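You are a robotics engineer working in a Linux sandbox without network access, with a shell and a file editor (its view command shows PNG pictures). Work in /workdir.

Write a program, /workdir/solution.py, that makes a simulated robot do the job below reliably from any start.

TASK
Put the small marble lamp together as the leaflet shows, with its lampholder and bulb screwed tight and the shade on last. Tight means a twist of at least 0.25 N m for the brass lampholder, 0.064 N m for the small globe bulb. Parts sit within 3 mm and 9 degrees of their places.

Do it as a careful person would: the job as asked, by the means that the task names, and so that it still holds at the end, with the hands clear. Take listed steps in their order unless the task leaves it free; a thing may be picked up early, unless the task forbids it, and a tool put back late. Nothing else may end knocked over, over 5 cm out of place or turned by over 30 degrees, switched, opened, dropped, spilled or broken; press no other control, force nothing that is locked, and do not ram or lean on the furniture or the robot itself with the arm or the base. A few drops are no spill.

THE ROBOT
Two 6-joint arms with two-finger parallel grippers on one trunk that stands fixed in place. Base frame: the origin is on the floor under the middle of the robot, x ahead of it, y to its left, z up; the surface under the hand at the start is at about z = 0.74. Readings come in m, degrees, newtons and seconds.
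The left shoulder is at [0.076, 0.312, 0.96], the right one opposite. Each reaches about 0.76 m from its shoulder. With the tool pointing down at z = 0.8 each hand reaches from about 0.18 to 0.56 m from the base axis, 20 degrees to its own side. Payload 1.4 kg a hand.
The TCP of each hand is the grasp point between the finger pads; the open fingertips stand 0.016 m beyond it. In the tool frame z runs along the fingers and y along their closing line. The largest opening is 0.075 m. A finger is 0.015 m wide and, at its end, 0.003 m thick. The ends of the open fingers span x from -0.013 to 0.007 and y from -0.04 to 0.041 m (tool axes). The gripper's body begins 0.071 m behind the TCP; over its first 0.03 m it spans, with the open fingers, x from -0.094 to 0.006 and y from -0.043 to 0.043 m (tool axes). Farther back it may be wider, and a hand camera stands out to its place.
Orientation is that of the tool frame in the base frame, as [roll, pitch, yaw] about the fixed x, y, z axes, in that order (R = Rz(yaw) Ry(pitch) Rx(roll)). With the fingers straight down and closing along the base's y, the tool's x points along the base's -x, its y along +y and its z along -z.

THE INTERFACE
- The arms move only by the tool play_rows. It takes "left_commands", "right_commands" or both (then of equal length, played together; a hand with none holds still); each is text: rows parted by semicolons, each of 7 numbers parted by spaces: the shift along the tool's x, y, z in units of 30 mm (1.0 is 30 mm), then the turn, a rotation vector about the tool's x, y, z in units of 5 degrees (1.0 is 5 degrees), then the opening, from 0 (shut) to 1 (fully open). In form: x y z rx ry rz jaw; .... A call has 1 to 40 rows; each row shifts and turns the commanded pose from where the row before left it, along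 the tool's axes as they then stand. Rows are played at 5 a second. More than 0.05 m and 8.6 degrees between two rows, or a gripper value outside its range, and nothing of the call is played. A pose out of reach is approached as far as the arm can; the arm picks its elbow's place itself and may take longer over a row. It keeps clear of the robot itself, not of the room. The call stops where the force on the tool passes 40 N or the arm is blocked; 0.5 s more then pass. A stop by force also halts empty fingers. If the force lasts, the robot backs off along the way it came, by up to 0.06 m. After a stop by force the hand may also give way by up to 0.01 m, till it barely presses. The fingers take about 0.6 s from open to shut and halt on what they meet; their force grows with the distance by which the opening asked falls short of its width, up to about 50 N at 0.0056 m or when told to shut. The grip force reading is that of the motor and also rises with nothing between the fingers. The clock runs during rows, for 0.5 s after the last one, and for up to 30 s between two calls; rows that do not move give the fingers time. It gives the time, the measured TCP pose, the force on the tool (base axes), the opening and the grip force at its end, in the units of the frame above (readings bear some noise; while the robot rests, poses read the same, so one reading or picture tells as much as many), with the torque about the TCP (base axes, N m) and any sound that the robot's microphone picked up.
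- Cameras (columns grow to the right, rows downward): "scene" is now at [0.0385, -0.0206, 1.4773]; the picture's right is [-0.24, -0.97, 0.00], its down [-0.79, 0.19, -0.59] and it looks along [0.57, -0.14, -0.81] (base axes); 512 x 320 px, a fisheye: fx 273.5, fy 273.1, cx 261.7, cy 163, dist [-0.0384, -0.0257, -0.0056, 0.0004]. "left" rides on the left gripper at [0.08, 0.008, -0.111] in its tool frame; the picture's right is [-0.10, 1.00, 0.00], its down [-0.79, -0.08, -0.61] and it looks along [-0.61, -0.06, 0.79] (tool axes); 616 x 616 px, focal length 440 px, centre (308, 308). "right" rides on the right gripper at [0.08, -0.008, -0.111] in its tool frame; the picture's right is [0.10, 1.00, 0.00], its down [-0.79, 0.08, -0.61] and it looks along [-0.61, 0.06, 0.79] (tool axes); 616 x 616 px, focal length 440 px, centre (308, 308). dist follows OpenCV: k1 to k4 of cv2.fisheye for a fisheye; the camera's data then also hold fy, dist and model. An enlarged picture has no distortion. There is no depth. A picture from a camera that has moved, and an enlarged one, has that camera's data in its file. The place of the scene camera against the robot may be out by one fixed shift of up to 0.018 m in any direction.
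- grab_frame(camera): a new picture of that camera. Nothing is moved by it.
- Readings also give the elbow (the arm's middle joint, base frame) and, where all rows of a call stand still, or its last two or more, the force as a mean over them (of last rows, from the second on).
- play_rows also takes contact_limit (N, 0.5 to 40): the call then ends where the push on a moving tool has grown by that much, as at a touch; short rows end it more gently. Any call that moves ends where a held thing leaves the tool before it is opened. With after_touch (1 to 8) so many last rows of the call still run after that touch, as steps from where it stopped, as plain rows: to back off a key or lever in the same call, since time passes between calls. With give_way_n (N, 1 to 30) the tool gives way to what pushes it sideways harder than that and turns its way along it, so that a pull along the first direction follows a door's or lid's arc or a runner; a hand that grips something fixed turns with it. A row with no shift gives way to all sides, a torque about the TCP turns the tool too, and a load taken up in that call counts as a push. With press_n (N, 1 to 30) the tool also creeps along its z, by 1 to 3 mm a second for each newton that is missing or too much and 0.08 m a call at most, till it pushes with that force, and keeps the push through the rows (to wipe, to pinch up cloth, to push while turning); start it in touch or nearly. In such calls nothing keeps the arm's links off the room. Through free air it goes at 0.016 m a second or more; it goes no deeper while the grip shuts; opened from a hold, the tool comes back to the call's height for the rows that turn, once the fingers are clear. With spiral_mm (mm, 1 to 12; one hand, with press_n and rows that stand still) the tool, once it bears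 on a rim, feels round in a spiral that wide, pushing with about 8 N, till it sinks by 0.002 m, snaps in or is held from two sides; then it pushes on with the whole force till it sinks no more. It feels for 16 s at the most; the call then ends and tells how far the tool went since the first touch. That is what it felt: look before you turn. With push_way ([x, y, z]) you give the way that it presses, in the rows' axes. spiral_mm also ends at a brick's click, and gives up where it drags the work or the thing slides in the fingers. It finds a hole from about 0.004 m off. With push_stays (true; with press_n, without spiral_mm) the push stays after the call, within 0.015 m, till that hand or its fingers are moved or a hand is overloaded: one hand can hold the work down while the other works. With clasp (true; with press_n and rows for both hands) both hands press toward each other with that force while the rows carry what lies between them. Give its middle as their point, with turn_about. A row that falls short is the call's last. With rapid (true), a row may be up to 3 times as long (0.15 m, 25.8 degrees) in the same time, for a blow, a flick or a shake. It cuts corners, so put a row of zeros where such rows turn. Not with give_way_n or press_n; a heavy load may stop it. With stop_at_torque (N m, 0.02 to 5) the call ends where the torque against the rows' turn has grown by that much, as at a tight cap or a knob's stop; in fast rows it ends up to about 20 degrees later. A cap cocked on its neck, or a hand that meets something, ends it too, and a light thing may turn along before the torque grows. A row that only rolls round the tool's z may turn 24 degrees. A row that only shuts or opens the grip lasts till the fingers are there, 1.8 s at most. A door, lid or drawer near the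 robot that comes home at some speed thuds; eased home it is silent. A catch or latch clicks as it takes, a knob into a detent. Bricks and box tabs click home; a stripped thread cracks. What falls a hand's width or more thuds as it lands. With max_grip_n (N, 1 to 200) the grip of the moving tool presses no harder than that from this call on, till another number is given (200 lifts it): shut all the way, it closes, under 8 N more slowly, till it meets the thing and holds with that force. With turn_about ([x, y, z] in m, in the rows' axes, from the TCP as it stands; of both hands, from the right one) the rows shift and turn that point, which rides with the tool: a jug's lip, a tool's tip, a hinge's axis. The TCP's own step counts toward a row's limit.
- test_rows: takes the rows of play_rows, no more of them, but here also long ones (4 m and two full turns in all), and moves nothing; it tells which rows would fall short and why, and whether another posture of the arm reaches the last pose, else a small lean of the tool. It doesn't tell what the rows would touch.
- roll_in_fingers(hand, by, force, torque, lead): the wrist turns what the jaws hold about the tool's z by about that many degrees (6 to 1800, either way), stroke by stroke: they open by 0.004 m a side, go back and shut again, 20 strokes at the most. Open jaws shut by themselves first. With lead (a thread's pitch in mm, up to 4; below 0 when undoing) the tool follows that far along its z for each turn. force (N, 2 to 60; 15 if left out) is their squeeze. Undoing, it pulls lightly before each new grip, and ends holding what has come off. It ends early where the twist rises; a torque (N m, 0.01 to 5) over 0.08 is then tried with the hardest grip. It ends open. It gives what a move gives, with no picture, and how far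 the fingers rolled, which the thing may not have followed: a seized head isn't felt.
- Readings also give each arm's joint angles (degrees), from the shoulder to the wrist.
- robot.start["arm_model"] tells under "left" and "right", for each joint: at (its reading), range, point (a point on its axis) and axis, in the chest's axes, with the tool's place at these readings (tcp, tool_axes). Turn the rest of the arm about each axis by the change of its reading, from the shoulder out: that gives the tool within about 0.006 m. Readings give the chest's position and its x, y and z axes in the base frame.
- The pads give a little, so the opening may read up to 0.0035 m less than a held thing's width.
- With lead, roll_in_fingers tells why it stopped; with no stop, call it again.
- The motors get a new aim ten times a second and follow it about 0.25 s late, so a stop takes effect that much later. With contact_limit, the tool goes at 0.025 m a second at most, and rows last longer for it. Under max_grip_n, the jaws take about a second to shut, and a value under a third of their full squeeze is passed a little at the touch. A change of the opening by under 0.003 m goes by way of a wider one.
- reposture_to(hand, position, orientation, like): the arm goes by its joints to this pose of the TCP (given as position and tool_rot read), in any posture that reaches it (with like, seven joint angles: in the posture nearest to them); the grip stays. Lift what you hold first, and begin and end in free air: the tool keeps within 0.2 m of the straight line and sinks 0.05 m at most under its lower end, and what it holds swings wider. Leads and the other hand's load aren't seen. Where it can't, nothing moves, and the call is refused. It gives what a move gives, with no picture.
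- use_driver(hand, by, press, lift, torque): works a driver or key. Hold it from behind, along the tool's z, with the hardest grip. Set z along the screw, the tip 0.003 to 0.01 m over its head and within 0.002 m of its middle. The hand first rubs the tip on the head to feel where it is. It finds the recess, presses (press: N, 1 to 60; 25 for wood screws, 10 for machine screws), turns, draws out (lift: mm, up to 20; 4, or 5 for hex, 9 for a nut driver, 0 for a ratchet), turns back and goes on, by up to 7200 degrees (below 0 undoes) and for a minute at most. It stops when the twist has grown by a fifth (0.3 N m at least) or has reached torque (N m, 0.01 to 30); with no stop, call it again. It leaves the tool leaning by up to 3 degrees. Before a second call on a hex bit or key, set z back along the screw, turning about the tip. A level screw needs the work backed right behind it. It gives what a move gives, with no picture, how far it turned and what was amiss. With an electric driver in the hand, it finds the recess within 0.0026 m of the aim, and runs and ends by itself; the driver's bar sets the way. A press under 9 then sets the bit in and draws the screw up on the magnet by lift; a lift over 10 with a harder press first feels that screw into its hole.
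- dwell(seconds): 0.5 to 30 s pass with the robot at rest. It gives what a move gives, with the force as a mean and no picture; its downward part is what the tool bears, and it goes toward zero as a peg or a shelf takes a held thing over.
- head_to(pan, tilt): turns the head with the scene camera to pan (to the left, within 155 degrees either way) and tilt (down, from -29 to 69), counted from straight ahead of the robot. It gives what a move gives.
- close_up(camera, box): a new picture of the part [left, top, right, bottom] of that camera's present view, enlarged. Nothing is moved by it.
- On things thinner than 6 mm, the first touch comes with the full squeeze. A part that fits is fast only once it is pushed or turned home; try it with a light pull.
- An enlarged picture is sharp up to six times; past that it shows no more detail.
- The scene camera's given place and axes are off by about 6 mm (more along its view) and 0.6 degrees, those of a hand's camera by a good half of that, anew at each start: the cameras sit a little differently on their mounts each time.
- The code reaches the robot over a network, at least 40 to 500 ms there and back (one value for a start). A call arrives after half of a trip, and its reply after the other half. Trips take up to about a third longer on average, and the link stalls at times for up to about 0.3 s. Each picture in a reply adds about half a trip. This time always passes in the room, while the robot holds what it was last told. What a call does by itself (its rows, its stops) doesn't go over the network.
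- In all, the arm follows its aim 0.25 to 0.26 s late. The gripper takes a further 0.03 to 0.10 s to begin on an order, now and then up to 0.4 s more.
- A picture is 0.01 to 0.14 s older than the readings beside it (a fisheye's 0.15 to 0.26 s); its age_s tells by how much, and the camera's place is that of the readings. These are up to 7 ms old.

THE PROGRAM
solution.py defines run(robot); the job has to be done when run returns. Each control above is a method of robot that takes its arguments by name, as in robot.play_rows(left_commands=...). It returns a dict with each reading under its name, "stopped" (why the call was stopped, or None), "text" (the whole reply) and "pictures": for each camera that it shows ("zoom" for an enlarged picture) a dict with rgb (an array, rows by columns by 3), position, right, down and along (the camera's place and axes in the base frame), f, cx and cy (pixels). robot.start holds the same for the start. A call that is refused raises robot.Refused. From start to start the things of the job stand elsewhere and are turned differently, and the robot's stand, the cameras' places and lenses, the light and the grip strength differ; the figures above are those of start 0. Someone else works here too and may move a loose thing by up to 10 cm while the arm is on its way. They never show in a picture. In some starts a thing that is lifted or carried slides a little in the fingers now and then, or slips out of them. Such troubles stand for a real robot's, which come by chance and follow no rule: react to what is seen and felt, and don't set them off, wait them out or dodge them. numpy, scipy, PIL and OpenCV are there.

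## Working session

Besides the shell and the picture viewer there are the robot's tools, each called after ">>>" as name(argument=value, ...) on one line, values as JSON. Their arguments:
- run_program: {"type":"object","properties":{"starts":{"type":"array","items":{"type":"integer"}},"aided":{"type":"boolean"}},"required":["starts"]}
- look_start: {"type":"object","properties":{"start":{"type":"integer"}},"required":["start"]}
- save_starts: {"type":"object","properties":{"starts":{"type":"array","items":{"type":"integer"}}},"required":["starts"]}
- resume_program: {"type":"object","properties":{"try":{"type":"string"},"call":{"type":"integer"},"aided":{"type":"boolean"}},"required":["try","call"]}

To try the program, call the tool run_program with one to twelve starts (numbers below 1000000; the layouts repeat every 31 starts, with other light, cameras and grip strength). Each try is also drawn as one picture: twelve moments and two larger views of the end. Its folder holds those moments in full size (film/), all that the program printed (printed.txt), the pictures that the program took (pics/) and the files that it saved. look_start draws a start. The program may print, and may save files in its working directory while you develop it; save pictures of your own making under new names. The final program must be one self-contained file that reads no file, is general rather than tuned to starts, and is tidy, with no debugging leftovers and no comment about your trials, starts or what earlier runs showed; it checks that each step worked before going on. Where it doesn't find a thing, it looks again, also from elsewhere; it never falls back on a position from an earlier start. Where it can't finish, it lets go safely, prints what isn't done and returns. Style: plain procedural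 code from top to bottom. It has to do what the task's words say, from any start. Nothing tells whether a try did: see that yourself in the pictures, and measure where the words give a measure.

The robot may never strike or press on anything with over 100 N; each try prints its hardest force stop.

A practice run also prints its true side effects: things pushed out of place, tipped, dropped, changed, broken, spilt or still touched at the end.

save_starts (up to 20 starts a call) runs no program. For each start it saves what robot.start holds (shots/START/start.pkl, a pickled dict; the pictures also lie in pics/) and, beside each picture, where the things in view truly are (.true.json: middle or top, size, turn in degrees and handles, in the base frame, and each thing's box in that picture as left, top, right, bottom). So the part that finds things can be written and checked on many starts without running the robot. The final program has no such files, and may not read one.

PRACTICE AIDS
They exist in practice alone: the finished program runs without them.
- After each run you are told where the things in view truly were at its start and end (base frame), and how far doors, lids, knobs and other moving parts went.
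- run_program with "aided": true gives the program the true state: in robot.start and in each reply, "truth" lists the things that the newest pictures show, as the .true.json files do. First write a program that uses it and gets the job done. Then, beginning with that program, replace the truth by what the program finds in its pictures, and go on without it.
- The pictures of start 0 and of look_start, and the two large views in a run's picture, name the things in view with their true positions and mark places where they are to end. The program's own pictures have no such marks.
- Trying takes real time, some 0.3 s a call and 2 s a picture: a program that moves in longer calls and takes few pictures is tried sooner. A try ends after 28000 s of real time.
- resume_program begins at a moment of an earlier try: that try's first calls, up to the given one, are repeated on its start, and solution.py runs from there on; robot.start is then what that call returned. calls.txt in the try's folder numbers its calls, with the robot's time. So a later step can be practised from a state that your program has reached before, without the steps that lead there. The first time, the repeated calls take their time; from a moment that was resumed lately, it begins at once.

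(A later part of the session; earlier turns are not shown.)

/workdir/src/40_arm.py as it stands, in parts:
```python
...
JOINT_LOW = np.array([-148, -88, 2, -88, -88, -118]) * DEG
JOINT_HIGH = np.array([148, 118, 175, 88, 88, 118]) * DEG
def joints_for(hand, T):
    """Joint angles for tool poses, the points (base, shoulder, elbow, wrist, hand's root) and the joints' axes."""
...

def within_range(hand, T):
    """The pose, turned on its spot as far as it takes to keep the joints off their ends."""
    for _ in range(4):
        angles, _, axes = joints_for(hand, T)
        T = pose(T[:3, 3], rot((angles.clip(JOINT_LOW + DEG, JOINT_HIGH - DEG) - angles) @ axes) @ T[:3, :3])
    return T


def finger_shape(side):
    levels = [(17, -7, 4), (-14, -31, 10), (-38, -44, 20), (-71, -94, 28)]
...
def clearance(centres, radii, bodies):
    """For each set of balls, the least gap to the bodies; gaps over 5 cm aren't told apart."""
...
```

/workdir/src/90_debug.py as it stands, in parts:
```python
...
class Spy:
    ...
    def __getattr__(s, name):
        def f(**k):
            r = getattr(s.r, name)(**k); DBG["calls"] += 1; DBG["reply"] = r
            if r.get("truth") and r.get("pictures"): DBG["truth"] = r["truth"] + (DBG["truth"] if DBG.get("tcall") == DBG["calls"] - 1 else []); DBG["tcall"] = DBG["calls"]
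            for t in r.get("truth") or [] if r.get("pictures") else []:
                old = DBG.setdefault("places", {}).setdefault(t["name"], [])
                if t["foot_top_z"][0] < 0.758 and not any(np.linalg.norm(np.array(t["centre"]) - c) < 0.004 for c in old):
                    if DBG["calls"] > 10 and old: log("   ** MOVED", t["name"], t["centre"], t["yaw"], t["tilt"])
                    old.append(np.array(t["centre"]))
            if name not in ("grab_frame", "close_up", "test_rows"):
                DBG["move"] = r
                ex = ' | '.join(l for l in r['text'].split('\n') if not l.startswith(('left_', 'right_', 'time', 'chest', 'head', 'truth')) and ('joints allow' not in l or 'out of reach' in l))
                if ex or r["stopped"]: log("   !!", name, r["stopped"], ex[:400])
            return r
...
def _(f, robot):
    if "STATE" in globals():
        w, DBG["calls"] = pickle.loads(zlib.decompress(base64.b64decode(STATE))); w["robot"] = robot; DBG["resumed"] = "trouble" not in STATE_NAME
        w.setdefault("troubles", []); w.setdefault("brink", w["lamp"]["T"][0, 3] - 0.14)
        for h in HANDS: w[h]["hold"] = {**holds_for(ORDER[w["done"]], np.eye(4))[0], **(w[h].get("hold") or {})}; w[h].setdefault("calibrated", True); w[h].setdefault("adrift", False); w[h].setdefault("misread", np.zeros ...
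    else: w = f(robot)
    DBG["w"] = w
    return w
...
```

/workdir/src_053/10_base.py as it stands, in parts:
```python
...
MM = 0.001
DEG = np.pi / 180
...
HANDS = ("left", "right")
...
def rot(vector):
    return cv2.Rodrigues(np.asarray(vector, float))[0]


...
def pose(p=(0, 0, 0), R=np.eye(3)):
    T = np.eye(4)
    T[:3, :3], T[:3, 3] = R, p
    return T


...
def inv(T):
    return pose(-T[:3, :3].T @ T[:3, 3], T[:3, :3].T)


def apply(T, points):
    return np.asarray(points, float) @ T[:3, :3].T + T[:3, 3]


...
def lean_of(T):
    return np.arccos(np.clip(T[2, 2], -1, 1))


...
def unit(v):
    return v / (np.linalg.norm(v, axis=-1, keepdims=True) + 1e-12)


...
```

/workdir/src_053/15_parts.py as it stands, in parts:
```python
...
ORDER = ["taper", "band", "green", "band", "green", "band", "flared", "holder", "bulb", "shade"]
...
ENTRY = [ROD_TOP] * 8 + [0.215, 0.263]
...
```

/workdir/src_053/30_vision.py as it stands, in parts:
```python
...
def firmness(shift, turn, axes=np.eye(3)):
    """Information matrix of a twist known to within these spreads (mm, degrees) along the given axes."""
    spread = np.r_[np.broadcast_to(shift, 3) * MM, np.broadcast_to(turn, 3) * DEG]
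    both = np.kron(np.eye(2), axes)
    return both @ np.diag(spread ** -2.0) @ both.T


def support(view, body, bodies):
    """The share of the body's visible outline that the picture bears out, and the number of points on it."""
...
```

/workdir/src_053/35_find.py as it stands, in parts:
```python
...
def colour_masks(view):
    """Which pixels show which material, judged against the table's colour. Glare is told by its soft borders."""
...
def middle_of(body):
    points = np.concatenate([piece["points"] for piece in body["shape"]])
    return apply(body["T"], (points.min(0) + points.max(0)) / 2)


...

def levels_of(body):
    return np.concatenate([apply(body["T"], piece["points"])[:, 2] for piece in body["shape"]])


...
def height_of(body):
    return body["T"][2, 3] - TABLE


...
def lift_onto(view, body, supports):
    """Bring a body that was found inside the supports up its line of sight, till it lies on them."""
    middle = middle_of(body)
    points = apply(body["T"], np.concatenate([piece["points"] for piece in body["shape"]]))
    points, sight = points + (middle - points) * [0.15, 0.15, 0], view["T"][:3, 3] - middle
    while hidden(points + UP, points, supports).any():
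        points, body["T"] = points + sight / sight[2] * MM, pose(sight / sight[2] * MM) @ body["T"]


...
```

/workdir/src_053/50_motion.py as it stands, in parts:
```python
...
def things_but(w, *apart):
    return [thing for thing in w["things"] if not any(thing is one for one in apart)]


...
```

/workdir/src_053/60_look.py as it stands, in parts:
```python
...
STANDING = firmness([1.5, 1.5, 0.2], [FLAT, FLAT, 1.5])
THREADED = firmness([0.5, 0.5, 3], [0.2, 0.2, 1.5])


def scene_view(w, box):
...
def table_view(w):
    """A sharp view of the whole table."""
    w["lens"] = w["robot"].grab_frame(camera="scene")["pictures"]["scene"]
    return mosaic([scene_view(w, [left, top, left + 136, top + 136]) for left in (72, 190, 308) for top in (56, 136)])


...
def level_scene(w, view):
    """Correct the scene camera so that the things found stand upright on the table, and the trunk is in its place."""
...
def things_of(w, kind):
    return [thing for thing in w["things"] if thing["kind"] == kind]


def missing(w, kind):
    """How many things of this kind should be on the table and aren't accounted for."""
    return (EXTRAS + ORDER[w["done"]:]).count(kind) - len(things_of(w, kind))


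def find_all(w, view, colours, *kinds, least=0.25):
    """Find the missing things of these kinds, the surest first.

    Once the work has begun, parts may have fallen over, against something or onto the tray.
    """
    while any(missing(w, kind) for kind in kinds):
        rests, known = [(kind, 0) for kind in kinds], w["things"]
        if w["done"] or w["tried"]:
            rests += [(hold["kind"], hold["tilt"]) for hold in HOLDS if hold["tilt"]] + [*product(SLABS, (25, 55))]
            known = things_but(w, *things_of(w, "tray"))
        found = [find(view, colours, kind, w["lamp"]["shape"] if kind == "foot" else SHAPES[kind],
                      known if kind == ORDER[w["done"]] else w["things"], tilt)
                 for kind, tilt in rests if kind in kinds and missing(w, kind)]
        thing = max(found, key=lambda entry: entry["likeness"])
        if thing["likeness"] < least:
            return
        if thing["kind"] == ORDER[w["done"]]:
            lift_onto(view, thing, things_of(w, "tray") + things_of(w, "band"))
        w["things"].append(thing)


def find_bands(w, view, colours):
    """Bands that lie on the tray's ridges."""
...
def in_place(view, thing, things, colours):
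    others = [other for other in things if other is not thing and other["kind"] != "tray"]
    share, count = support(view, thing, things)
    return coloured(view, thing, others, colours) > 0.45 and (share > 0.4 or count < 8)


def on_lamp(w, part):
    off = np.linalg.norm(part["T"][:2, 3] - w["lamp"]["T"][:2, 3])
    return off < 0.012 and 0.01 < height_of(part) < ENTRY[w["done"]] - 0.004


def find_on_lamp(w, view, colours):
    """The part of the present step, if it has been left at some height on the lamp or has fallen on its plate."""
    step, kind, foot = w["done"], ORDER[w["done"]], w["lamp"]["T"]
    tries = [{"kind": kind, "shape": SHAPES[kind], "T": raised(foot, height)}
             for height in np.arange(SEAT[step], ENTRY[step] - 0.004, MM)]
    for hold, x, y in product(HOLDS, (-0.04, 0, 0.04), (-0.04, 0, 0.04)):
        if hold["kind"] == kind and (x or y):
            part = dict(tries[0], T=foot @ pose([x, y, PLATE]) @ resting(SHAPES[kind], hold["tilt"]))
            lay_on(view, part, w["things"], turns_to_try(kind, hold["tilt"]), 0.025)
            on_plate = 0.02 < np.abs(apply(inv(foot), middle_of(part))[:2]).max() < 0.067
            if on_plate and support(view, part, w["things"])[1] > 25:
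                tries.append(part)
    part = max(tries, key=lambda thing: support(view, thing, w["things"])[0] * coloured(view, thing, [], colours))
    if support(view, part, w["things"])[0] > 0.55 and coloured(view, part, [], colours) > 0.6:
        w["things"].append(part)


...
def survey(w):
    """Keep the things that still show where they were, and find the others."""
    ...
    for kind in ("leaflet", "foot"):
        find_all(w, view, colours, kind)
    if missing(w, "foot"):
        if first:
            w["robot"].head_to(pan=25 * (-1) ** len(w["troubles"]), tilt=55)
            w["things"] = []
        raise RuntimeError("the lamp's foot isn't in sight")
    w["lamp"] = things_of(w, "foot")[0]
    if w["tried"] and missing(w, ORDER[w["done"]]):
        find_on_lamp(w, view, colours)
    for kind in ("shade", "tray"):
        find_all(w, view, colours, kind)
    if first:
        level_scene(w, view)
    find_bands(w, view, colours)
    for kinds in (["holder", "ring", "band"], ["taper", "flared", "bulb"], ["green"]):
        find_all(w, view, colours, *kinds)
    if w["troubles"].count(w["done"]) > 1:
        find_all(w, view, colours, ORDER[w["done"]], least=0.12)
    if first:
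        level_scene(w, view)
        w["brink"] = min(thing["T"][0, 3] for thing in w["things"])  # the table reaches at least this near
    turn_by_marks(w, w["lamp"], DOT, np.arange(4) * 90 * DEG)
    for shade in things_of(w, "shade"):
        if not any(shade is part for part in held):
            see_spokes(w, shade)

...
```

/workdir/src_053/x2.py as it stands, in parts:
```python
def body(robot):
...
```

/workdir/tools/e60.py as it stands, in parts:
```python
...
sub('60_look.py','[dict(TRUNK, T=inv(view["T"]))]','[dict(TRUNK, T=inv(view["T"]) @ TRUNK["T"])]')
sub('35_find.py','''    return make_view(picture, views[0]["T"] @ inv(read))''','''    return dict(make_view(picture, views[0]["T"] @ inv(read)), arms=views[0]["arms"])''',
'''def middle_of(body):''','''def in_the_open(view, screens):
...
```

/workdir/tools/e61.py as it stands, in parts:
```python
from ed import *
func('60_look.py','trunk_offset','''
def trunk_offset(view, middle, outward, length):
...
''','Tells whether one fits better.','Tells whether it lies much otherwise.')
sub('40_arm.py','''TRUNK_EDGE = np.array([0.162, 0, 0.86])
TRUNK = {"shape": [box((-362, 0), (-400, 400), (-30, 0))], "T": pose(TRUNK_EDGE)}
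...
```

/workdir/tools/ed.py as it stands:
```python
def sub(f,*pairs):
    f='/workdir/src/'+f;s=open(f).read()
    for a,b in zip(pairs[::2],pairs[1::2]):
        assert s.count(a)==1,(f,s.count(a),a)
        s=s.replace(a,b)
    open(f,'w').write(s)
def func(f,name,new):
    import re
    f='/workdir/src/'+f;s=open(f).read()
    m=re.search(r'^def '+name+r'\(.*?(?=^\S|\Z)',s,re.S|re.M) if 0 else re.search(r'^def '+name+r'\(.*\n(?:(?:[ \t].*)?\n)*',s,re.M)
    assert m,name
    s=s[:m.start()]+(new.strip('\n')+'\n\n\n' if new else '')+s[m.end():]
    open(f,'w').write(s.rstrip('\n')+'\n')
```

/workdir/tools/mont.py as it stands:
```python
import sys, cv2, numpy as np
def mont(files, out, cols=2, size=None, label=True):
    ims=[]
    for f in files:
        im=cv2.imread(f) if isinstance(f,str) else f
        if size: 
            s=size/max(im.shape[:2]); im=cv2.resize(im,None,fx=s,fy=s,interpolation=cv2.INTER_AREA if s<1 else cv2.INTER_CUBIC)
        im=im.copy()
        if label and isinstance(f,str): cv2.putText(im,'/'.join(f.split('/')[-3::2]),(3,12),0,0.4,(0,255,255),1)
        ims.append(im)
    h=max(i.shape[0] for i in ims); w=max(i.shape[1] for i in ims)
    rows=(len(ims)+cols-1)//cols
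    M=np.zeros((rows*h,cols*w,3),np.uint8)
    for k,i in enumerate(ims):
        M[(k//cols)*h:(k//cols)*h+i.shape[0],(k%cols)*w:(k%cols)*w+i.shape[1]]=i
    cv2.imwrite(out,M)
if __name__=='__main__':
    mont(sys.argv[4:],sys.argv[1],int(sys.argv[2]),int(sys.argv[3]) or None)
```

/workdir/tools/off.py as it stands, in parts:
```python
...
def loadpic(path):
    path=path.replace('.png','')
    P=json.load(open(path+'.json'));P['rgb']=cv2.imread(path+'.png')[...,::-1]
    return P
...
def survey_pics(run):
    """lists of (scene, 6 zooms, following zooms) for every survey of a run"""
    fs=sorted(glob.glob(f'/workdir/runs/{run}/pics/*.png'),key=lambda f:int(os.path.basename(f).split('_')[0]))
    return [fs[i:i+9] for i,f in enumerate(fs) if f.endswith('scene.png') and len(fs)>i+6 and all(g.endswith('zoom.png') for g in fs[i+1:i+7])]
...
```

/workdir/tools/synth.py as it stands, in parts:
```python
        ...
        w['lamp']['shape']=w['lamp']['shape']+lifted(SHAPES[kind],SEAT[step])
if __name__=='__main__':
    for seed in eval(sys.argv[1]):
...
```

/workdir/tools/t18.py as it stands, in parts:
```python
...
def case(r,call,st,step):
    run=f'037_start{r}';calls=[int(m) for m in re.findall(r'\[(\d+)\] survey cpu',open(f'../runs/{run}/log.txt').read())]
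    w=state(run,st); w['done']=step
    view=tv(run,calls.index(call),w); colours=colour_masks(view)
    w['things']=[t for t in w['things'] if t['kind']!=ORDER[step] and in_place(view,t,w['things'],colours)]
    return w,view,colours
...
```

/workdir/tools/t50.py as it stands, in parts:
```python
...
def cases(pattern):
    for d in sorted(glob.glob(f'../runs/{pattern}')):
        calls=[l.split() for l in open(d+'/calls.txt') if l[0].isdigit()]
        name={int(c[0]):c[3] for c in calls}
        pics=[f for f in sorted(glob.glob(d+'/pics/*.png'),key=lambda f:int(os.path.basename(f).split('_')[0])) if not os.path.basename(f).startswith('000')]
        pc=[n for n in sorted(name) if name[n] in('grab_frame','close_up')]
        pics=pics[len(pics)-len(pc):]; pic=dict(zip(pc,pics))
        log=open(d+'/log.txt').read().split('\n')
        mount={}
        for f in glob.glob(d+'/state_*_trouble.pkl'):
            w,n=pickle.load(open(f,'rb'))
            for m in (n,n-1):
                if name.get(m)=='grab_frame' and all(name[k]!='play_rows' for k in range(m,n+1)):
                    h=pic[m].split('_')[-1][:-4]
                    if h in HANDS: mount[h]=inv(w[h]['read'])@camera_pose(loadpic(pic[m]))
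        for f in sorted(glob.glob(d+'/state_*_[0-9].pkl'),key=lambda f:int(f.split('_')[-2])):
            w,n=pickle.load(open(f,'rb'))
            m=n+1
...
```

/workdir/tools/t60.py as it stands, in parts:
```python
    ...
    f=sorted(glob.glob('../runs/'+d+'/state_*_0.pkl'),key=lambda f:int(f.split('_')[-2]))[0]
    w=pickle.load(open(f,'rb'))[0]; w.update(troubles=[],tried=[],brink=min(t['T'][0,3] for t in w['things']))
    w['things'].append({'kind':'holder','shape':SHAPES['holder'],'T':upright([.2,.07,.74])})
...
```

```bash
cd /workdir; cp -r src src_056; cd tools; cat > t61.py <<'EOF'
exec(open('off.py').read())
import re,time
def cases(pat):
    for d in sorted(sum([glob.glob(f'../runs/{p}') for p in pat.split(',')],[])):
        run=os.path.basename(d)
        if not os.path.exists(d+'/log.txt'): continue
        log=open(d+'/log.txt').read()
        calls=[int(m) for m in re.findall(r'\[(\d+)\] survey cpu',log)]
        pics=survey_pics(run)
        if len(pics)!=len(calls): continue
        seen=set()
        for f in sorted(glob.glob(d+'/state_*_trouble.pkl'),key=lambda f:int(f.split('_')[-2])):
            n=int(f.split('_')[-2]); nxt=[c for c in calls if c>n]
            if not nxt: continue
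            aft=[g for g in glob.glob(d+f'/state_{nxt[0]}_*.pkl') if 'trouble' not in g and 'noway' not in g]
            if not aft: continue
            w=pickle.load(open(f,'rb'))[0]; a=pickle.load(open(aft[0],'rb'))[0]
            if any(a[h]['held'] for h in HANDS): continue
            kind=ORDER[w['done']]
            tr=[(tuple(eval(m[0])),m[1]) for m in re.findall(rf'\[{nxt[0]}\]    {kind} .*TRUE \[(.*?)\] yaw \S+ tilt (\S+)',log)]
            key=(w['done'],tuple(tr))
            if key in seen: continue
            seen.add(key)
            w['things']=things_but(w,*[w[h]['held'] for h in HANDS])
            for h in HANDS: w[h]=a[h]
            w['troubles']=a['troubles']
            yield run,n,w,a,pics[calls.index(nxt[0])],tr
def replay(w,fs):
    it=iter(fs+[fs[-1]]*3)
    class R:
        def close_up(s,**k): return {'pictures':{'zoom':loadpic(next(it))}}
        def grab_frame(s,**k): return {'pictures':{'scene':loadpic(next(it))}}
    w['robot']=R()
    return w
def desc(w,p): return f"{(apply(inv(w['lamp']['T']),middle_of(p))/MM).round()} L{lean_of(p['T'])/DEG:.0f}"
if __name__=='__main__':
  for run,n,w,a,fs,tr in cases(sys.argv[1]):
    kind=ORDER[w['done']]
    view=table_view(replay(w,fs)); colours=colour_masks(view)
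    w['things']=[t for t in w['things'] if in_place(view,t,w['things'],colours)]
    if missing(w,'foot'): continue
    if not missing(w,kind):
        ps=things_of(w,kind); w['things']=things_but(w,ps[-1])
    err=lambda p: min([np.linalg.norm(middle_of(p)-t[0])/MM for t in tr]+[999])
    base=list(w['things']); out=f'{run} {n} {w["done"]}{kind} '
    find_on_lamp(w,view,colours)
    for p in w['things'][len(base):]: out+=f"LAMP {desc(w,p)} s{support(view,p,base)[0]:.2f} e{err(p):.0f} "
    w['things']=list(base); w['tried']=w['tried'] or [1]
    find_all(w,view,colours,kind)
    for p in w['things'][len(base):]: out+=f"table {desc(w,p)} k{p['likeness']:.2f} e{err(p):.0f} "
    print(out,flush=True)
EOF
export OMP_NUM_THREADS=1
(timeout 500 python3 t61.py "05[0-6]_*,04[0-4]_*" > /tmp/a1.txt 2>&1 &) ; timeout 500 python3 t61.py "04[678]_*" > /tmp/a2.txt 2>&1; sleep 5; cat /tmp/a1.txt /tmp/a2.txt | sed 's/_start/_/; s/  */ /g' | cut -c1-150
```

```text
040_70 90 1band table [ 84. 275. 18.] L0 k0.65 e6 
040_70 160 2green table [ -6. 149. 7.] L0 k0.73 e6 
040_70 285 4green table [-10. 231. 7.] L0 k0.63 e7 
040_74 305 6flared table [184. 31. 25.] L0 k0.78 e1 
040_76 326 7holder table [-145. -54. 19.] L0 k0.87 e16 
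040_76 494 7holder table [-160. -21. 23.] L57 k0.72 e15 
040_77 261 5band table [ 76. 239. 8.] L0 k0.70 e2 
041_101 293 6flared table [ -23. -157. 25.] L0 k0.63 e6 
041_102 125 2green table [ 7. 372. 7.] L0 k0.69 e6 
041_103 202 3band table [ 70. 224. 18.] L0 k0.37 e12 
041_103 319 5band table [ 72. 226. 15.] L25 k0.39 e12 
041_103 870 9shade LAMP [ -0. 0. 243.] L0 s0.86 e11 
041_106 97 0taper table [152. 22. 30.] L0 k0.86 e18 
041_106 245 2green table [-94. 130. 7.] L0 k0.67 e20 
041_93 349 7holder table [ 136. -175. 19.] L0 k0.86 e2 
041_93 377 7holder table [ 136. -175. 19.] L0 k0.83 e2 
041_97 90 1band table [ 83. 348. 18.] L0 k0.73 e5 
042_104 255 5band table [ 83. 207. 18.] L0 k0.71 e1 
042_108 431 7holder LAMP [ -0. 0. 200.] L0 s0.78 e3 table [126. -6. 23.] L57 k0.35 e214 
042_124 96 1band table [ 83. 279. 18.] L0 k0.68 e5 
042_126 420 7holder LAMP [ -0. 0. 200.] L0 s0.91 e1 table [126. 28. 19.] L180 k0.28 e221 
042_128 206 4green table [-104. 194. 7.] L0 k0.73 e1 
042_134 544 7holder LAMP [ -0. 0. 197.] L0 s0.78 e1 table [136. -12. 27.] L112 k0.35 e217 
042_134 753 9shade table [ 236. -382. 45.] L0 k0.80 e2 
042_137 345 7holder table [-169. 27. 19.] L0 k0.88 e1 
043_125 253 5band table [ 82. 276. 18.] L0 k0.58 e4 
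043_130 217 4green table [-61. 430. 7.] L0 k0.74 e5 
043_131 178 3band table [ 83. 276. 18.] L0 k0.67 e2 
043_131 247 4green table [-56. 193. 7.] L0 k0.79 e1 
043_135 126 2green table [-186. 272. 7.] L0 k0.73 e1 
043_136 222 4green table [-182. 83. 7.] L0 k0.73 e1 
043_139 129 2green table [ 14. 259. 7.] L0 k0.69 e2 
043_155 96 1band table [ 80. 207. 18.] L0 k0.62 e2 
044_156 175 3band table [-45. 183. 19.] L90 k0.59 e208 
044_156 243 4green table [204. 251. 7.] L0 k0.75 e1 
044_156 314 5band table [-45. 183. 19.] L90 k0.60 e999 
044_158 682 9shade table [ 110. -183. 45.] L0 k0.72 e1 
044_166 228 4green table [126. 33. 7.] L0 k0.80 e3 
044_168 140 2green table [-137. 126. 7.] L0 k0.77 e1 
044_168 305 5band table [124. 346. 10.] L25 k0.57 e999 
044_169 131 2green table [123. 462. 7.] L0 k0.67 e2 
050_200 416 7holder LAMP [ 0. -0. 202.] L0 s0.94 e2 table [128. -45. 27.] L112 k0.30 e220 
050_201 92 1band table [ -1. 249. 10.] L25 k0.47 e2 
050_230 125 2green table [-39. 382. 7.] L0 k0.70 e1 
050_26 727 9shade table [ -25. -533. 45.] L0 k0.69 e1 
050_27 129 2green table [-23. 340. 7.] L0 k0.68 e1 
050_28 249 4green table [120. -23. 7.] L0 k0.70 e1 
052_28 262 4green table [109. -28. 7.] L0 k0.71 e2 
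052_28 450 7holder LAMP [ -0. 0. 202.] L0 s0.79 e2 table [175. -13. 27.] L112 k0.35 e246 
053_254 131 2green table [-167. 0. 7.] L0 k0.71 e3 
053_254 361 7holder table [ 92. -226. 19.] L180 k0.59 e6 
053_59 241 4green table [111. -28. 7.] L0 k0.70 e4 
053_88 366 7holder LAMP [ -0. 0. 201.] L0 s0.73 e3 table [127. 11. 19.] L180 k0.31 e221 
053_90 242 4green table [109. -28. 7.] L0 k0.76 e3 
055_16 182 3band table [ 85. 276. 18.] L0 k0.70 e4 
055_16 209 3band table [ 84. 276. 18.] L0 k0.73 e4 
055_16 350 5band table [ 85. 206. 18.] L0 k0.71 e4 
055_16 490 7holder table [ -2. -261. 23.] L57 k0.80 e2 
055_18 221 4green table [-139. 378. 7.] L0 k0.80 e1 
055_279 124 2green table [-168. 373. 7.] L0 k0.71 e1 
055_49 321 6flared table [175. -77. 25.] L0 k0.55 e2 
046_156 333 5band table [-45. 183. 19.] L90 k0.61 e1 
047_187 123 1band table [ -15. -123. 3.] L0 k0.64 e2 
047_187 391 1band table [ 33. 330. 6.] L0 k0.47 e1 
047_187 438 1band table [ 32. -173. 3.] L0 k0.63 e2 table [ 33. 330. 6.] L0 k0.47 e1 
047_187 574 2green table [ 49. 286. 14.] L25 k0.64 e1 
047_188 415 2green table [-125. -31. 7.] L0 k0.72 e1 
047_189 60 1band 
047_189 560 1band table [-135. 341. 3.] L0 k0.62 e2 
047_189 650 1band table [108. 395. 8.] L0 k0.52 e3 
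047_189 733 1band table [ 85. 389. 8.] L0 k0.46 e2 
047_190 201 1band table [149. 140. 3.] L0 k0.59 e2 
047_191 62 1band table [126. 239. 8.] L0 k0.44 e4 
047_191 95 1band table [ 86. 204. 18.] L0 k0.69 e3 table [ 85. 264. 15.] L25 k0.69 e4 
047_191 189 2green table [121. 241. 19.] L25 k0.46 e11 
047_191 310 1band table [ 33. 362. 8.] L0 k0.50 e3 
047_192 432 2green table [ 28. 335. 7.] L0 k0.54 e4 
047_193 294 1band 
047_193 424 2green table [-89. 29. 19.] L55 k0.58 e94 
047_194 61 1band table [ 80. 289. 24.] L0 k0.46 e8 
047_194 93 1band table [ 90. 314. 15.] L25 k0.57 e3 
047_194 239 2green table [105. 282. 34.] L25 k0.42 e19 
047_195 62 1band 
047_196 64 1band table [ 65. 401. 3.] L0 k0.45 e7 
047_197 65 1band table [ 89. 218. 23.] L0 k0.39 e3 
047_197 183 1band table [133. 242. 8.] L0 k0.53 e2 
047_197 284 1band table [-121. -45. 3.] L0 k0.61 e1 
047_197 337 1band table [-121. -45. 3.] L0 k0.60 e1 table [-134. 361. 3.] L0 k0.49 e1 
047_197 566 2green table [ 78. 158. 12.] L0 k0.66 e2 
048_187 61 1band table [-73. -22. 17.] L55 k0.75 e1 
048_188 509 1band table [ 48. 286. 10.] L25 k0.56 e2 
048_188 645 1band table [ 46. 236. 10.] L25 k0.65 e1 
048_188 699 1band table [158. -72. 3.] L0 k0.68 e1 table [ 2. -264. 3.] L0 k0.64 e1 
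048_189 59 1band 
048_189 90 1band table [ 79. 340. 18.] L0 k0.59 e5 
048_190 147 1band table [ 71. 293. 15.] L25 k0.59 e2 
048_190 711 1band 
048_190 770 1band 
048_191 371 1band table [ 98. 240. 8.] L0 k0.55 e35 
048_192 706 1band table [-135. -54. 3.] L0 k0.57 e310 
048_193 396 1band table [-72. -24. 10.] L25 k0.67 e280 
048_193 462 1band table [ 87. 313. 8.] L0 k0.65 e3 table [-180. -308. 3.] L0 k0.52 e570 
048_193 615 1band LAMP [39. 6. 27.] L0 s0.87 e247 
048_193 658 1band LAMP [39. 6. 27.] L0 s0.87 e247 table [ -87. -313. 8.] L0 k0.65 e3 
048_196 521 1band table [ -89. -399. 3.] L0 k0.64 e3 
048_196 575 1band table [ -92. -399. 3.] L0 k0.65 e2 table [-43. 142. 3.] L0 k0.52 e2 
048_196 599 1band table [ -92. -399. 3.] L0 k0.64 e2 
048_196 657 1band table [ -92. -399. 3.] L0 k0.65 e2 
048_197 158 1band table [155. 237. 3.] L0 k0.55 e1 
048_197 331 2green 
048_198 287 1band 
048_198 360 1band 
048_198 409 1band table [-135. 282. 3.] L0 k0.54 e29 table [-132. -119. 3.] L0 k0.54 e2 
```

```bash
cd /workdir/tools; export OMP_NUM_THREADS=1; grep "^056" /tmp/a1.txt | sed 's/_start/_/; s/  */ /g'; python3 - <<'EOF'
from ed import *
sub('60_look.py',
'''    return off < 0.012 and 0.01 < height_of(part) < ENTRY[w["done"]] - 0.004
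''','''    return off < 0.012 and 0.01 < height_of(part) < ENTRY[w["done"]] - 0.004 and lean_of(part["T"]) < 50 * DEG
''',
'''            on_plate = 0.02 < np.abs(apply(inv(foot), middle_of(part))[:2]).max() < 0.067
            if on_plate and support(view, part, w["things"])[1] > 25:
''','''            on_plate = 0.02 < np.abs(apply(inv(foot), middle_of(part))[:2]).max() < 0.067
            core = np.concatenate(np.linspace(middle_of(part), corners_of(part), 6)[:-1])
            if on_plate and clearance(core, 0, [w["lamp"]]) > 0 and support(view, part, w["things"])[1] > 25:
''',
'''    if w["tried"] and missing(w, ORDER[w["done"]]):
        find_on_lamp(w, view, colours)
''','''    if w["tried"]:
        find_bands(w, view, colours)
        find_all(w, view, colours, ORDER[w["done"]], least=0.5)
        if missing(w, ORDER[w["done"]]):
            find_on_lamp(w, view, colours)
''')
sub('35_find.py',
'''def levels_of(body):
    return np.concatenate([apply(body["T"], piece["points"])[:, 2] for piece in body["shape"]])
''','''def corners_of(body):
    return apply(body["T"], np.concatenate([piece["points"] for piece in body["shape"]]))


def levels_of(body):
    return corners_of(body)[:, 2]
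''',
'''    middle = middle_of(body)
    points = apply(body["T"], np.concatenate([piece["points"] for piece in body["shape"]]))
''','''    middle, points = middle_of(body), corners_of(body)
''')
func('40_arm.py','within_range','''
def within_range(hand, T):
    """The pose, turned on its spot and drawn in as far as it takes to keep the joints off their ends."""
    for _ in range(4):
        angles, points, axes = joints_for(hand, T)
        span, turn = points[3] - points[1], (angles.clip(JOINT_LOW + DEG, JOINT_HIGH - DEG) - angles) @ axes
        T = pose(T[:3, 3] - unit(span) * max(np.linalg.norm(span) - 0.512, 0), rot(turn) @ T[:3, :3])
    return T
''')
EOF
cd ..; for r in runs/05[356]_*; do grep -H "screwed" $r/log.txt | sed 's/runs.//; s/.log.txt//; s/_start/_/; s/np.float64//g' | head -3 | cut -c1-130; done | awk '{print}' | head -80
```

```text
056_16 36 0taper table [135. 7. 30.] L0 k0.75 e3 
056_310 126 2green table [-130. 261. 7.] L0 k0.72 e2 
053_250:[508] screwed 103 median 0.08 last [0.16, 0.15, 0.31, 0.33, 0.56, 0.37, 0.41, 0.68]
053_250:[654] screwed 75 median 0.06 last [0.07, 0.06, 0.03, 0.12, 0.17, 0.22, 0.27, 0.44]
053_252:[515] screwed 106 median 0.07 last [0.23, 0.35, 0.29, 0.36, 0.33, 0.38, 0.4, 0.48]
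053_252:[655] screwed 74 median 0.06 last [0.06, 0.04, 0.03, 0.02, 0.08, 0.11, 0.49, 0.37]
053_254:[639] screwed 105 median 0.07 last [0.33, 0.2, 0.41, 0.1, 0.45, 0.34, 0.61, 0.47]
053_254:[795] screwed 74 median 0.05 last [0.04, 0.07, 0.02, 0.03, 0.08, 0.27, 0.2, 0.23]
053_259:[520] screwed 101 median 0.08 last [0.12, 0.17, 0.13, 0.12, 0.12, 0.65, 0.46, 0.42]
053_259:[670] screwed 76 median 0.06 last [0.06, 0.05, 0.17, 0.12, 0.17, 0.14, 0.43, 0.38]
053_262:[549] screwed 107 median 0.07 last [0.35, 0.19, 0.13, 0.36, 0.48, 0.32, 0.37, 0.55]
053_262:[694] screwed 75 median 0.05 last [0.04, 0.06, 0.06, 0.13, 0.31, 0.16, 0.55, 0.35]
053_263:[524] screwed 118 median 0.07 last [0.58, 0.24, 0.32, 0.27, 0.35, 0.28, 0.62, 0.57]
053_263:[672] screwed 75 median 0.06 last [0.06, 0.03, 0.07, 0.11, 0.15, 0.27, 0.23, 0.2]
053_59:[592] screwed 102 median 0.07 last [0.06, 0.29, 0.11, 0.42, 0.33, 0.35, 0.53, 0.45]
053_59:[740] screwed 74 median 0.06 last [0.04, 0.06, 0.05, 0.06, 0.12, 0.12, 0.47, 0.5]
053_88:[366] screwed 7 median 0.06 last [0.04, 0.06, 0.06, 0.05, 0.13, 0.06, 0.07]
053_88:[544] screwed 103 median 0.07 last [0.12, 0.09, 0.18, 0.13, 0.24, 0.31, 0.39, 0.62]
053_88:[711] screwed 74 median 0.05 last [0.02, 0.1, 0.0, 0.02, 0.11, 0.16, 0.21, 0.3]
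053_89:[526] screwed 102 median 0.09 last [0.09, 0.16, 0.28, 0.13, 0.28, 0.57, 0.46, 0.4]
053_89:[674] screwed 74 median 0.06 last [0.01, 0.06, 0.06, 0.06, 0.1, 0.1, 0.36, 0.36]
053_90:[578] screwed 102 median 0.08 last [0.08, 0.13, 0.3, 0.26, 0.33, 0.39, 0.39, 0.44]
053_90:[730] screwed 75 median 0.05 last [0.01, 0.04, 0.04, 0.13, 0.19, 0.13, 0.41, 0.41]
053_91:[512] screwed 104 median 0.08 last [0.06, 0.15, 0.12, 0.27, 0.29, 0.35, 0.66, 0.49]
053_91:[656] screwed 74 median 0.06 last [0.01, 0.08, 0.09, 0.11, 0.15, 0.11, 0.47, 0.24]
053_92:[531] screwed 102 median 0.09 last [0.15, 0.17, 0.1, 0.25, 0.27, 0.41, 0.45, 0.46]
053_92:[686] screwed 74 median 0.06 last [0.04, 0.05, 0.08, 0.07, 0.13, 0.13, 0.4, 0.32]
055_16:[727] screwed 105 median 0.08 last [0.32, 0.18, 0.19, 0.28, 0.32, 0.37, 0.4, 0.46]
055_16:[869] screwed 73 median 0.05 last [0.05, 0.05, 0.04, 0.06, 0.03, 0.13, 0.27, 0.37]
055_18:[580] screwed 103 median 0.07 last [0.12, 0.23, 0.25, 0.25, 0.3, 0.37, 0.44, 0.73]
055_18:[722] screwed 76 median 0.055 last [0.03, 0.08, 0.02, 0.13, 0.19, 0.11, 0.38, 0.33]
055_19:[502] screwed 104 median 0.07 last [0.17, 0.19, 0.32, 0.24, 0.3, 0.34, 0.46, 0.46]
055_19:[659] screwed 74 median 0.05 last [0.03, 0.06, 0.04, 0.08, 0.08, 0.13, 0.53, 0.37]
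055_24:[552] screwed 101 median 0.08 last [0.07, 0.0, 0.17, 0.14, 0.15, 0.31, 0.67, 0.61]
055_24:[725] screwed 75 median 0.05 last [0.04, 0.02, 0.08, 0.09, 0.03, 0.25, 0.31, 0.33]
055_279:[547] screwed 108 median 0.07 last [0.21, 0.34, 0.26, 0.26, 0.31, 0.36, 0.54, 0.38]
055_279:[696] screwed 74 median 0.06 last [0.01, 0.01, 0.05, 0.07, 0.11, 0.13, 0.4, 0.45]
055_48:[541] screwed 105 median 0.07 last [0.12, 0.14, 0.35, 0.26, 0.38, 0.29, 0.41, 0.44]
055_48:[702] screwed 75 median 0.06 last [0.04, 0.08, 0.07, 0.09, 0.16, 0.2, 0.29, 0.42]
055_49:[669] screwed 103 median 0.07 last [0.11, 0.17, 0.36, 0.22, 0.24, 0.29, 0.52, 0.57]
055_49:[822] screwed 73 median 0.06 last [0.04, 0.06, 0.04, 0.03, 0.08, 0.08, 0.19, 0.42]
055_50:[513] screwed 110 median 0.07 last [0.35, 0.27, 0.13, 0.21, 0.28, 0.32, 0.48, 0.46]
055_50:[668] screwed 74 median 0.05 last [0.03, 0.06, 0.08, 0.06, 0.1, 0.12, 0.51, 0.64]
055_51:[571] screwed 103 median 0.07 last [0.25, 0.26, 0.11, 0.19, 0.26, 0.55, 0.38, 0.46]
055_51:[714] screwed 74 median 0.05 last [0.05, 0.01, 0.07, 0.08, 0.17, 0.11, 0.31, 0.32]
055_53:[541] screwed 101 median 0.06 last [-0.01, 0.07, 0.08, 0.11, 0.1, 0.51, 0.42, 0.64]
055_53:[687] screwed 73 median 0.04 last [0.02, 0.04, 0.04, 0.03, 0.03, 0.11, 0.31, 0.3]
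055_55:[601] screwed 118 median 0.08 last [0.2, 0.31, 0.26, 0.33, 0.75, 0.26, 0.7, 0.58]
055_55:[780] screwed 75 median 0.05 last [0.08, 0.06, 0.05, 0.15, 0.07, 0.27, 0.26, 0.38]
055_56:[538] screwed 104 median 0.08 last [0.13, 0.24, 0.19, 0.34, 0.11, 0.46, 0.51, 0.71]
055_56:[688] screwed 75 median 0.06 last [0.06, 0.04, 0.11, 0.11, 0.18, 0.19, 0.34, 0.24]
056_119:[543] screwed 105 median 0.06 last [-0.02, 0.27, 0.36, 0.28, 0.35, 0.37, 0.42, 0.53]
056_119:[710] screwed 74 median 0.06 last [0.07, 0.13, 0.05, 0.1, 0.13, 0.12, 0.34, 0.5]
056_16:[567] screwed 118 median 0.07 last [0.27, 0.21, 0.29, 0.23, -0.01, 0.51, 0.67, 0.86]
056_16:[713] screwed 76 median 0.05 last [0.06, 0.02, 0.17, 0.16, 0.17, 0.13, 0.37, 0.24]
056_18:[510] screwed 103 median 0.07 last [0.09, 0.1, 0.16, 0.3, 0.33, 0.38, 0.37, 0.46]
056_18:[656] screwed 76 median 0.06 last [0.1, 0.08, 0.14, 0.16, 0.19, 0.17, 0.31, 0.28]
056_310:[543] screwed 103 median 0.07 last [0.12, 0.12, 0.37, 0.29, 0.33, 0.32, 0.42, 0.51]
056_310:[691] screwed 75 median 0.04 last [0.0, 0.1, 0.04, 0.06, 0.12, 0.11, 0.4, 0.29]
056_324:[674] screwed 118 median 0.07 last [0.39, 0.27, 0.3, 0.44, 0.34, 0.31, 0.39, 0.51]
056_324:[829] screwed 76 median 0.05 last [0.07, 0.06, 0.18, 0.16, 0.16, 0.16, 0.43, 0.27]
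056_325:[422] screwed 38 median 0.08 last [0.08, 0.04, 0.09, 0.07, 0.12, 0.08, 0.09, 0.04]
056_325:[584] screwed 100 median 0.1 last [0.26, 0.41, 0.41, -0.09, 0.4, 0.44, 0.46, 0.5]
056_325:[746] screwed 73 median 0.07 last [0.1, 0.08, 0.01, 0.08, 0.07, 0.08, 0.43, 0.23]
056_47:[525] screwed 103 median 0.08 last [0.12, 0.15, 0.4, 0.27, 0.36, 0.36, 0.52, 0.44]
056_47:[664] screwed 73 median 0.05 last [0.02, 0.0, 0.03, 0.03, 0.08, 0.09, 0.41, 0.27]
056_54:[518] screwed 107 median 0.08 last [0.18, 0.3, 0.25, 0.31, 0.32, 0.44, 0.39, 0.47]
056_54:[557] screwed 1 median -0.03 last [-0.03]
056_54:[709] screwed 74 median 0.06 last [0.06, 0.06, 0.08, 0.07, 0.11, 0.15, 0.32, 0.26]
056_80:[578] screwed 106 median 0.08 last [0.11, 0.12, 0.37, 0.19, 0.47, 0.3, 0.57, 0.64]
056_80:[724] screwed 74 median 0.06 last [0.06, 0.08, 0.04, 0.1, 0.09, 0.16, 0.28, 0.31]
056_86:[520] screwed 103 median 0.07 last [0.05, 0.07, -0.01, 0.26, 0.33, 0.41, 0.45, 0.47]
056_86:[693] screwed 74 median 0.05 last [0.04, 0.11, 0.09, 0.06, 0.15, 0.1, 0.31, 0.46]
056_87:[442] screwed 20 median 0.09 last [0.12, 0.11, 0.1, 0.13, 0.07, 0.1, 0.13, 0.05]
056_87:[603] screwed 84 median 0.07 last [0.13, 0.07, 0.18, 0.18, 0.08, 0.44, 0.42, 0.75]
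056_87:[753] screwed 74 median 0.06 last [0.05, 0.04, 0.06, 0.03, 0.12, 0.2, 0.24, 0.25]
```

```bash
cd /workdir; for r in 056_start16 056_start325 055_start55; do n=$(grep "screwed 1[01]" runs/$r/log.txt | head -1 | sed 's/\[\([0-9]*\)\].*/\1/'); echo $r; awk -F'[][]' -v n=$n '$2>n-24 && $2<=n' runs/$r/log.txt | grep " Tz " | sed -E 's/ +/ /g; s/t[0-9]+ n/n/; s/true \[[^]]*\] //; s/lag \[[^]]* ([^ ]+) ?\]/lag \1/; s/F \[[^]]*\] T \[[^]]* ([^ ]+) ?\]/T \1/' | cut -c1-80; done; cat /tmp/a1.txt | grep "^056"| sed 's/_start/_/; s/  */ /g'
```

```text
056_start16
[544] r n1 yaw 61.4 lag 0.6 T 0.13 Tz 0.07 o 42.1 g 30.9 
[545] r n1 yaw 46.3 lag 0.5 T 0.16 Tz 0.16 o 42.1 g 30.8 
[546] r n1 yaw 43.1 lag 0.3 T 0.09 Tz 0.07 o 42.1 g 31.2 
[547] r n1 yaw 28.3 lag 0.5 T 0.19 Tz 0.08 o 42.1 g 30.5 
[548] r n1 yaw 13.9 lag 1.1 T 0.43 Tz 0.32 o 42.1 g 30.9 
[549] r n1 yaw 10.9 lag 1.1 T 0.45 Tz 0.15 o 42.1 g 30.2 
[550] r n1 yaw 7.8 lag 1. T 0.43 Tz 0.27 o 42.1 g 30.5 
[551] r n1 yaw 4.8 lag 1. T 0.4 Tz 0.41 o 42.1 g 30.5 
[552] r n1 yaw 1.8 lag 1. T 0.39 Tz 0.28 o 42.1 g 31.0 
[553] r n2 yaw 1.1 lag 0.3 T 0.11 Tz 0.05 o 60.1 g 0.1 
[554] r n14 yaw 90.7 lag -0. T -0.12 Tz 0.0 o 60.1 g 0.1 
[555] r n2 yaw 90.8 lag 0. T -0.09 Tz -0.03 o 42.3 g 30.0 {'max_grip_n': 35}
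[556] r n1 yaw 89.0 lag 1.2 T 0.38 Tz 0.18 o 42.3 g 29.8 
[557] r n1 yaw 86.6 lag 1.9 T 0.52 Tz 0.57 o 42.3 g 30.2 
[558] r n1 yaw 83.5 lag 1.7 T 0.45 Tz 0.36 o 42.4 g 31.3 
[559] r n1 yaw 80.9 lag 2.1 T 0.61 Tz 0.45 o 42.4 g 30.3 
[560] r n1 yaw 77.7 lag 1.9 T 0.51 Tz 0.27 o 42.4 g 30.3 
[561] r n1 yaw 74.2 lag 1.4 T 0.33 Tz 0.21 o 42.1 g 28.8 
[562] r n1 yaw 71.3 lag 1.5 T 0.27 Tz 0.29 o 41.9 g 32.1 
[563] r n1 yaw 68.7 lag 1.9 T 0.49 Tz 0.23 o 41.5 g 31.3 
[564] r n1 yaw 64.3 lag 0.5 T 0.06 Tz -0.01 o 40.7 g 30.6 
[565] r n1 yaw 51.5 lag 2.7 T 0.72 Tz 0.51 o 39.4 g 30.6 
[566] r n1 yaw 48.5 lag 2.7 T 0.72 Tz 0.67 o 39.4 g 31.6 
[567] r n1 yaw 46.0 lag 3.2 T 0.86 Tz 0.86 o 39.6 g 31.3 
056_start325
[561] r n1 yaw -4.3 lag 1.6 T 0.45 Tz 0.22 o 42.3 g 31.4 
[562] r n1 yaw -7.3 lag 1.5 T 0.45 Tz 0.26 o 42.3 g 31.7 
[563] r n1 yaw -10.2 lag 1.6 T 0.51 Tz 0.22 o 42.3 g 31.8 
[564] r n1 yaw -13.7 lag 1.2 T 0.32 Tz 0.35 o 42.3 g 32.0 
[565] r n1 yaw -16.6 lag 1.3 T 0.4 Tz 0.4 o 42.3 g 31.2 
[566] r n1 yaw -19.1 lag 1.7 T 0.54 Tz 0.27 o 42.3 g 31.9 
[567] r n1 yaw -22.3 lag 1.6 T 0.47 Tz 0.29 o 42.4 g 32.0 
[568] r n1 yaw -25.3 lag 1.6 T 0.47 Tz 0.31 o 42.4 g 31.9 
[569] r n1 yaw -28.3 lag 1.5 T 0.45 Tz 0.24 o 42.4 g 32.3 
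[570] r n2 yaw -29.5 lag 0.4 T 0.07 Tz -0.02 o 60.4 g 0.1 
[571] r n14 yaw 60.2 lag -0. T -0.04 Tz 0.03 o 60.4 g 0.1 
[572] r n2 yaw 60.0 lag -0.2 T -0.03 Tz -0.01 o 42.2 g 34.4 {'max_grip_n': 35}
[573] r n1 yaw 59.3 lag 2.1 T 0.52 Tz 0.38 o 42.3 g 33.6 
[574] r n1 yaw 56.0 lag 1.9 T 0.5 Tz 0.36 o 42.2 g 33.5 
[575] r n1 yaw 52.9 lag 1.7 T 0.4 Tz 0.3 o 42.1 g 33.4 
[576] r n1 yaw 49.5 lag 1.4 T 0.31 Tz 0.25 o 41.9 g 31.7 
[577] r n1 yaw 47.3 lag 2.1 T 0.5 Tz 0.26 o 41.4 g 30.7 
[578] r n1 yaw 44.5 lag 2.3 T 0.55 Tz 0.41 o 41.6 g 33.9 
[579] r n1 yaw 41.8 lag 2.7 T 0.64 Tz 0.41 o 41.6 g 34.2 
[580] r n1 yaw 36.6 lag 0.4 T 0.27 Tz -0.09 o 40.2 g 33.6 
[581] r n1 yaw 22.8 lag 1.6 T 0.59 Tz 0.4 o 39.2 g 33.5 
[582] r n1 yaw 19.6 lag 1.5 T 0.56 Tz 0.44 o 39.2 g 33.6 
[583] r n1 yaw 17.0 lag 1.9 T 0.69 Tz 0.46 o 39.2 g 33.5 
[584] r n1 yaw 13.7 lag 1.5 T 0.62 Tz 0.5 o 39.2 g 33.5 
055_start55
[578] l n14 yaw -14.9 lag -0.3 T -0.05 Tz -0.02 o 59.8 g 0.0 
[579] l n2 yaw -14.6 lag -0. T 0.01 Tz 0.03 o 39.2 g 31.6 {'max_grip_n': 35}
[580] l n1 yaw -28.7 lag 0.9 T 0.41 Tz 0.08 o 39.2 g 31.8 
[581] l n1 yaw -43.5 lag 1.1 T 0.43 Tz 0.14 o 39.2 g 31.3 
[582] l n1 yaw -58.1 lag 1.5 T 0.58 Tz 0.3 o 39.2 g 31.0 
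[583] l n1 yaw -61.1 lag 1.5 T 0.58 Tz 0.26 o 39.2 g 31.3 
[584] l n1 yaw -63.9 lag 1.7 T 0.66 Tz 0.57 o 39.2 g 32.0 
[585] l n1 yaw -67.5 lag 1. T 0.38 Tz 0.35 o 39.2 g 31.4 
[586] l n1 yaw -70.0 lag 1.6 T 0.66 Tz 0.35 o 39.2 g 31.6 
[587] l n1 yaw -73.3 lag 1.3 T 0.52 Tz 0.3 o 39.2 g 31.1 
[588] l n1 yaw -76.4 lag 1.2 T 0.48 Tz 0.28 o 39.2 g 31.4 
[589] l n1 yaw -79.1 lag 1.4 T 0.58 Tz 0.25 o 39.2 g 31.3 
[590] l n1 yaw -82.5 lag 1. T 0.4 Tz 0.3 o 39.2 g 31.9 
[591] l n1 yaw -85.4 lag 1.2 T 0.46 Tz 0.2 o 39.2 g 31.5 
[592] l n1 yaw -88.4 lag 1.1 T 0.5 Tz 0.31 o 39.2 g 31.1 
[593] l n1 yaw -91.1 lag 1.4 T 0.86 Tz 0.26 o 39.2 g 32.0 
[594] l n1 yaw -94.1 lag 1.4 T 0.8 Tz 0.33 o 39.2 g 31.9 
[595] l n1 yaw -97.4 lag 1.1 T 0.58 Tz 0.75 o 39.5 g 31.7 
[596] l n1 yaw -100.1 lag 1.4 T 0.96 Tz 0.26 o 39.5 g 31.7 
[597] l n1 yaw -103.0 lag 1.4 T 1.07 Tz 0.7 o 39.5 g 31.9 
[598] l n2 yaw -104.5 lag 0.1 T 0.14 Tz 0.02 o 60.5 g 0.0 
[599] l n14 yaw -14.7 lag -0.1 T -0.1 Tz -0.03 o 60.5 g 0.0 
[600] l n2 yaw -14.4 lag 0.2 T 0.09 Tz 0.2 o 39.6 g 31.5 {'max_grip_n': 35}
[601] l n1 yaw -15.5 lag 2.1 T 0.77 Tz 0.58 o 39.9 g 32.3 
056_16 36 0taper table [135. 7. 30.] L0 k0.75 e3 
056_310 126 2green table [-130. 261. 7.] L0 k0.72 e2 
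056_324 362 7holder table [ -99. -121. 19.] L180 k0.61 e4 
056_325 422 7holder LAMP [ -0. 0. 201.] L0 s0.78 e3 table [129. -7. 27.] L112 k0.30 e214 
```

```bash
cd /workdir/tools; export OMP_NUM_THREADS=1; pkill -f t61.py; cat > t62.py <<'EOF'
exec(open('t61.py').read().split("if __name__")[0])
for run,n,w,a,fs,tr in cases(sys.argv[1]):
    kind=ORDER[w['done']]
    for h in HANDS: w[h].setdefault('calibrated',True)
    try: survey(replay(w,fs))
    except RuntimeError as e: print(run,e); continue
    old=sorted(things_of(a,kind),key=lambda p:middle_of(p)[1]); new=sorted(things_of(w,kind),key=lambda p:middle_of(p)[1])
    err=lambda p: min([np.linalg.norm(middle_of(p)-t[0])/MM for t in tr]+[999])
    same=len(old)==len(new) and all(np.linalg.norm(middle_of(p)-middle_of(q))<3*MM for p,q in zip(old,new)) and len(w['things'])==len(a['things'])
    print('.',end='',flush=True) if same else print('\n',run,n,kind,len(a['things']),len(w['things']),'old',[desc(a,p)+f' e{err(p):.0f}' for p in old],'new',[desc(w,p)+f' e{err(p):.0f}' for p in new],flush=True)
EOF
timeout 560 python3 t62.py "05[0-6]_*,04[234]_*" > /tmp/a1.txt 2>&1 & timeout 560 python3 t62.py "048_*" > /tmp/a2.txt 2>&1; wait; cat /tmp/a1.txt /tmp/a2.txt | sed 's/_start/_/; s/  */ /g' | cut -c1-250
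```

```text
................
 044_156 175 band 10 11 old ['[ 86. 346. 18.] L0 e2'] new ['[-45. 183. 19.] L90 e208', '[ 86. 346. 18.] L0 e2']

 044_156 243 green 9 10 old ['[204. 251. 7.] L0 e1'] new ['[204. 251. 7.] L0 e1']

 044_156 314 band 8 9 old [] new ['[-45. 183. 19.] L90 e999']
...
 044_168 305 band 8 9 old [] new ['[124. 346. 10.] L25 e999']
............................
 056_52 330 flared 8 8 old ['[-36. 1. 45.] L82 e114'] new ['[-131. -58. 25.] L0 e1']
.............................
```

```bash
cd /workdir/tools; export OMP_NUM_THREADS=1; python3 - <<'EOF'
from ed import *
sub('60_look.py',
'''    if w["tried"]:
        find_bands(w, view, colours)
        find_all(w, view, colours, ORDER[w["done"]], least=0.5)
        if missing(w, ORDER[w["done"]]):
            find_on_lamp(w, view, colours)
    for kind in ("shade", "tray"):
        find_all(w, view, colours, kind)
    if first:
        level_scene(w, view)
    find_bands(w, view, colours)
    for kinds in (["holder", "ring", "band"], ["taper", "flared", "bulb"], ["green"]):
''','''    find_all(w, view, colours, "shade", least=SURE if w["tried"] else LIKELY)
    find_all(w, view, colours, "tray")
    if first:
        level_scene(w, view)
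    find_bands(w, view, colours)
    if w["tried"]:
        find_all(w, view, colours, ORDER[w["done"]], least=SURE)
        if missing(w, ORDER[w["done"]]):
            find_on_lamp(w, view, colours)
    for kinds in (["shade"], ["holder", "ring", "band"], ["taper", "flared", "bulb"], ["green"]):
''',
'*kinds, least=0.25):','*kinds, least=LIKELY):',
'least=0.12)','least=FAINT)',
'''THREADED = firmness([0.5, 0.5, 3], [0.2, 0.2, 1.5])
''','''THREADED = firmness([0.5, 0.5, 3], [0.2, 0.2, 1.5])
SURE, LIKELY, FAINT = 0.5, 0.25, 0.12  # grades of likeness
''')
EOF
cat > t63.py <<'EOF'
exec(open('t61.py').read().split("if __name__")[0])
n0=0
for run,n,w,a,fs,tr in cases(sys.argv[1]):
    view=table_view(replay(w,fs)); colours=colour_masks(view); d=w['done']
    for step in (0,6,8,2,1,7):
        if step<d: continue
        w['things']=list(a['things']); w['lamp']=a['lamp']; w['done']=step; k=len(w['things'])
        if step==d and any(on_lamp(w,p) for p in things_of(w,ORDER[d])): continue
        find_on_lamp(w,view,colours); n0+=1
        for p in w['things'][k:]: print(run,n,d,ORDER[step],desc(w,p),support(view,p,w['things']),flush=True)
print(n0,'trials')
EOF
timeout 560 python3 t62.py "05[0-6]_*,04[238]_*" > /tmp/a1.txt 2>&1 & timeout 560 python3 t63.py "05*,04[0-4]_*" > /tmp/a2.txt 2>&1; wait; cat /tmp/a1.txt /tmp/a2.txt | sed 's/_start/_/; s/  */ /g' | cut -c1-250
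```

```text
....................................................................
 056_52 330 flared 8 8 old ['[-36. 1. 45.] L82 e114'] new ['[-131. -58. 25.] L0 e1']
....210 trials
```

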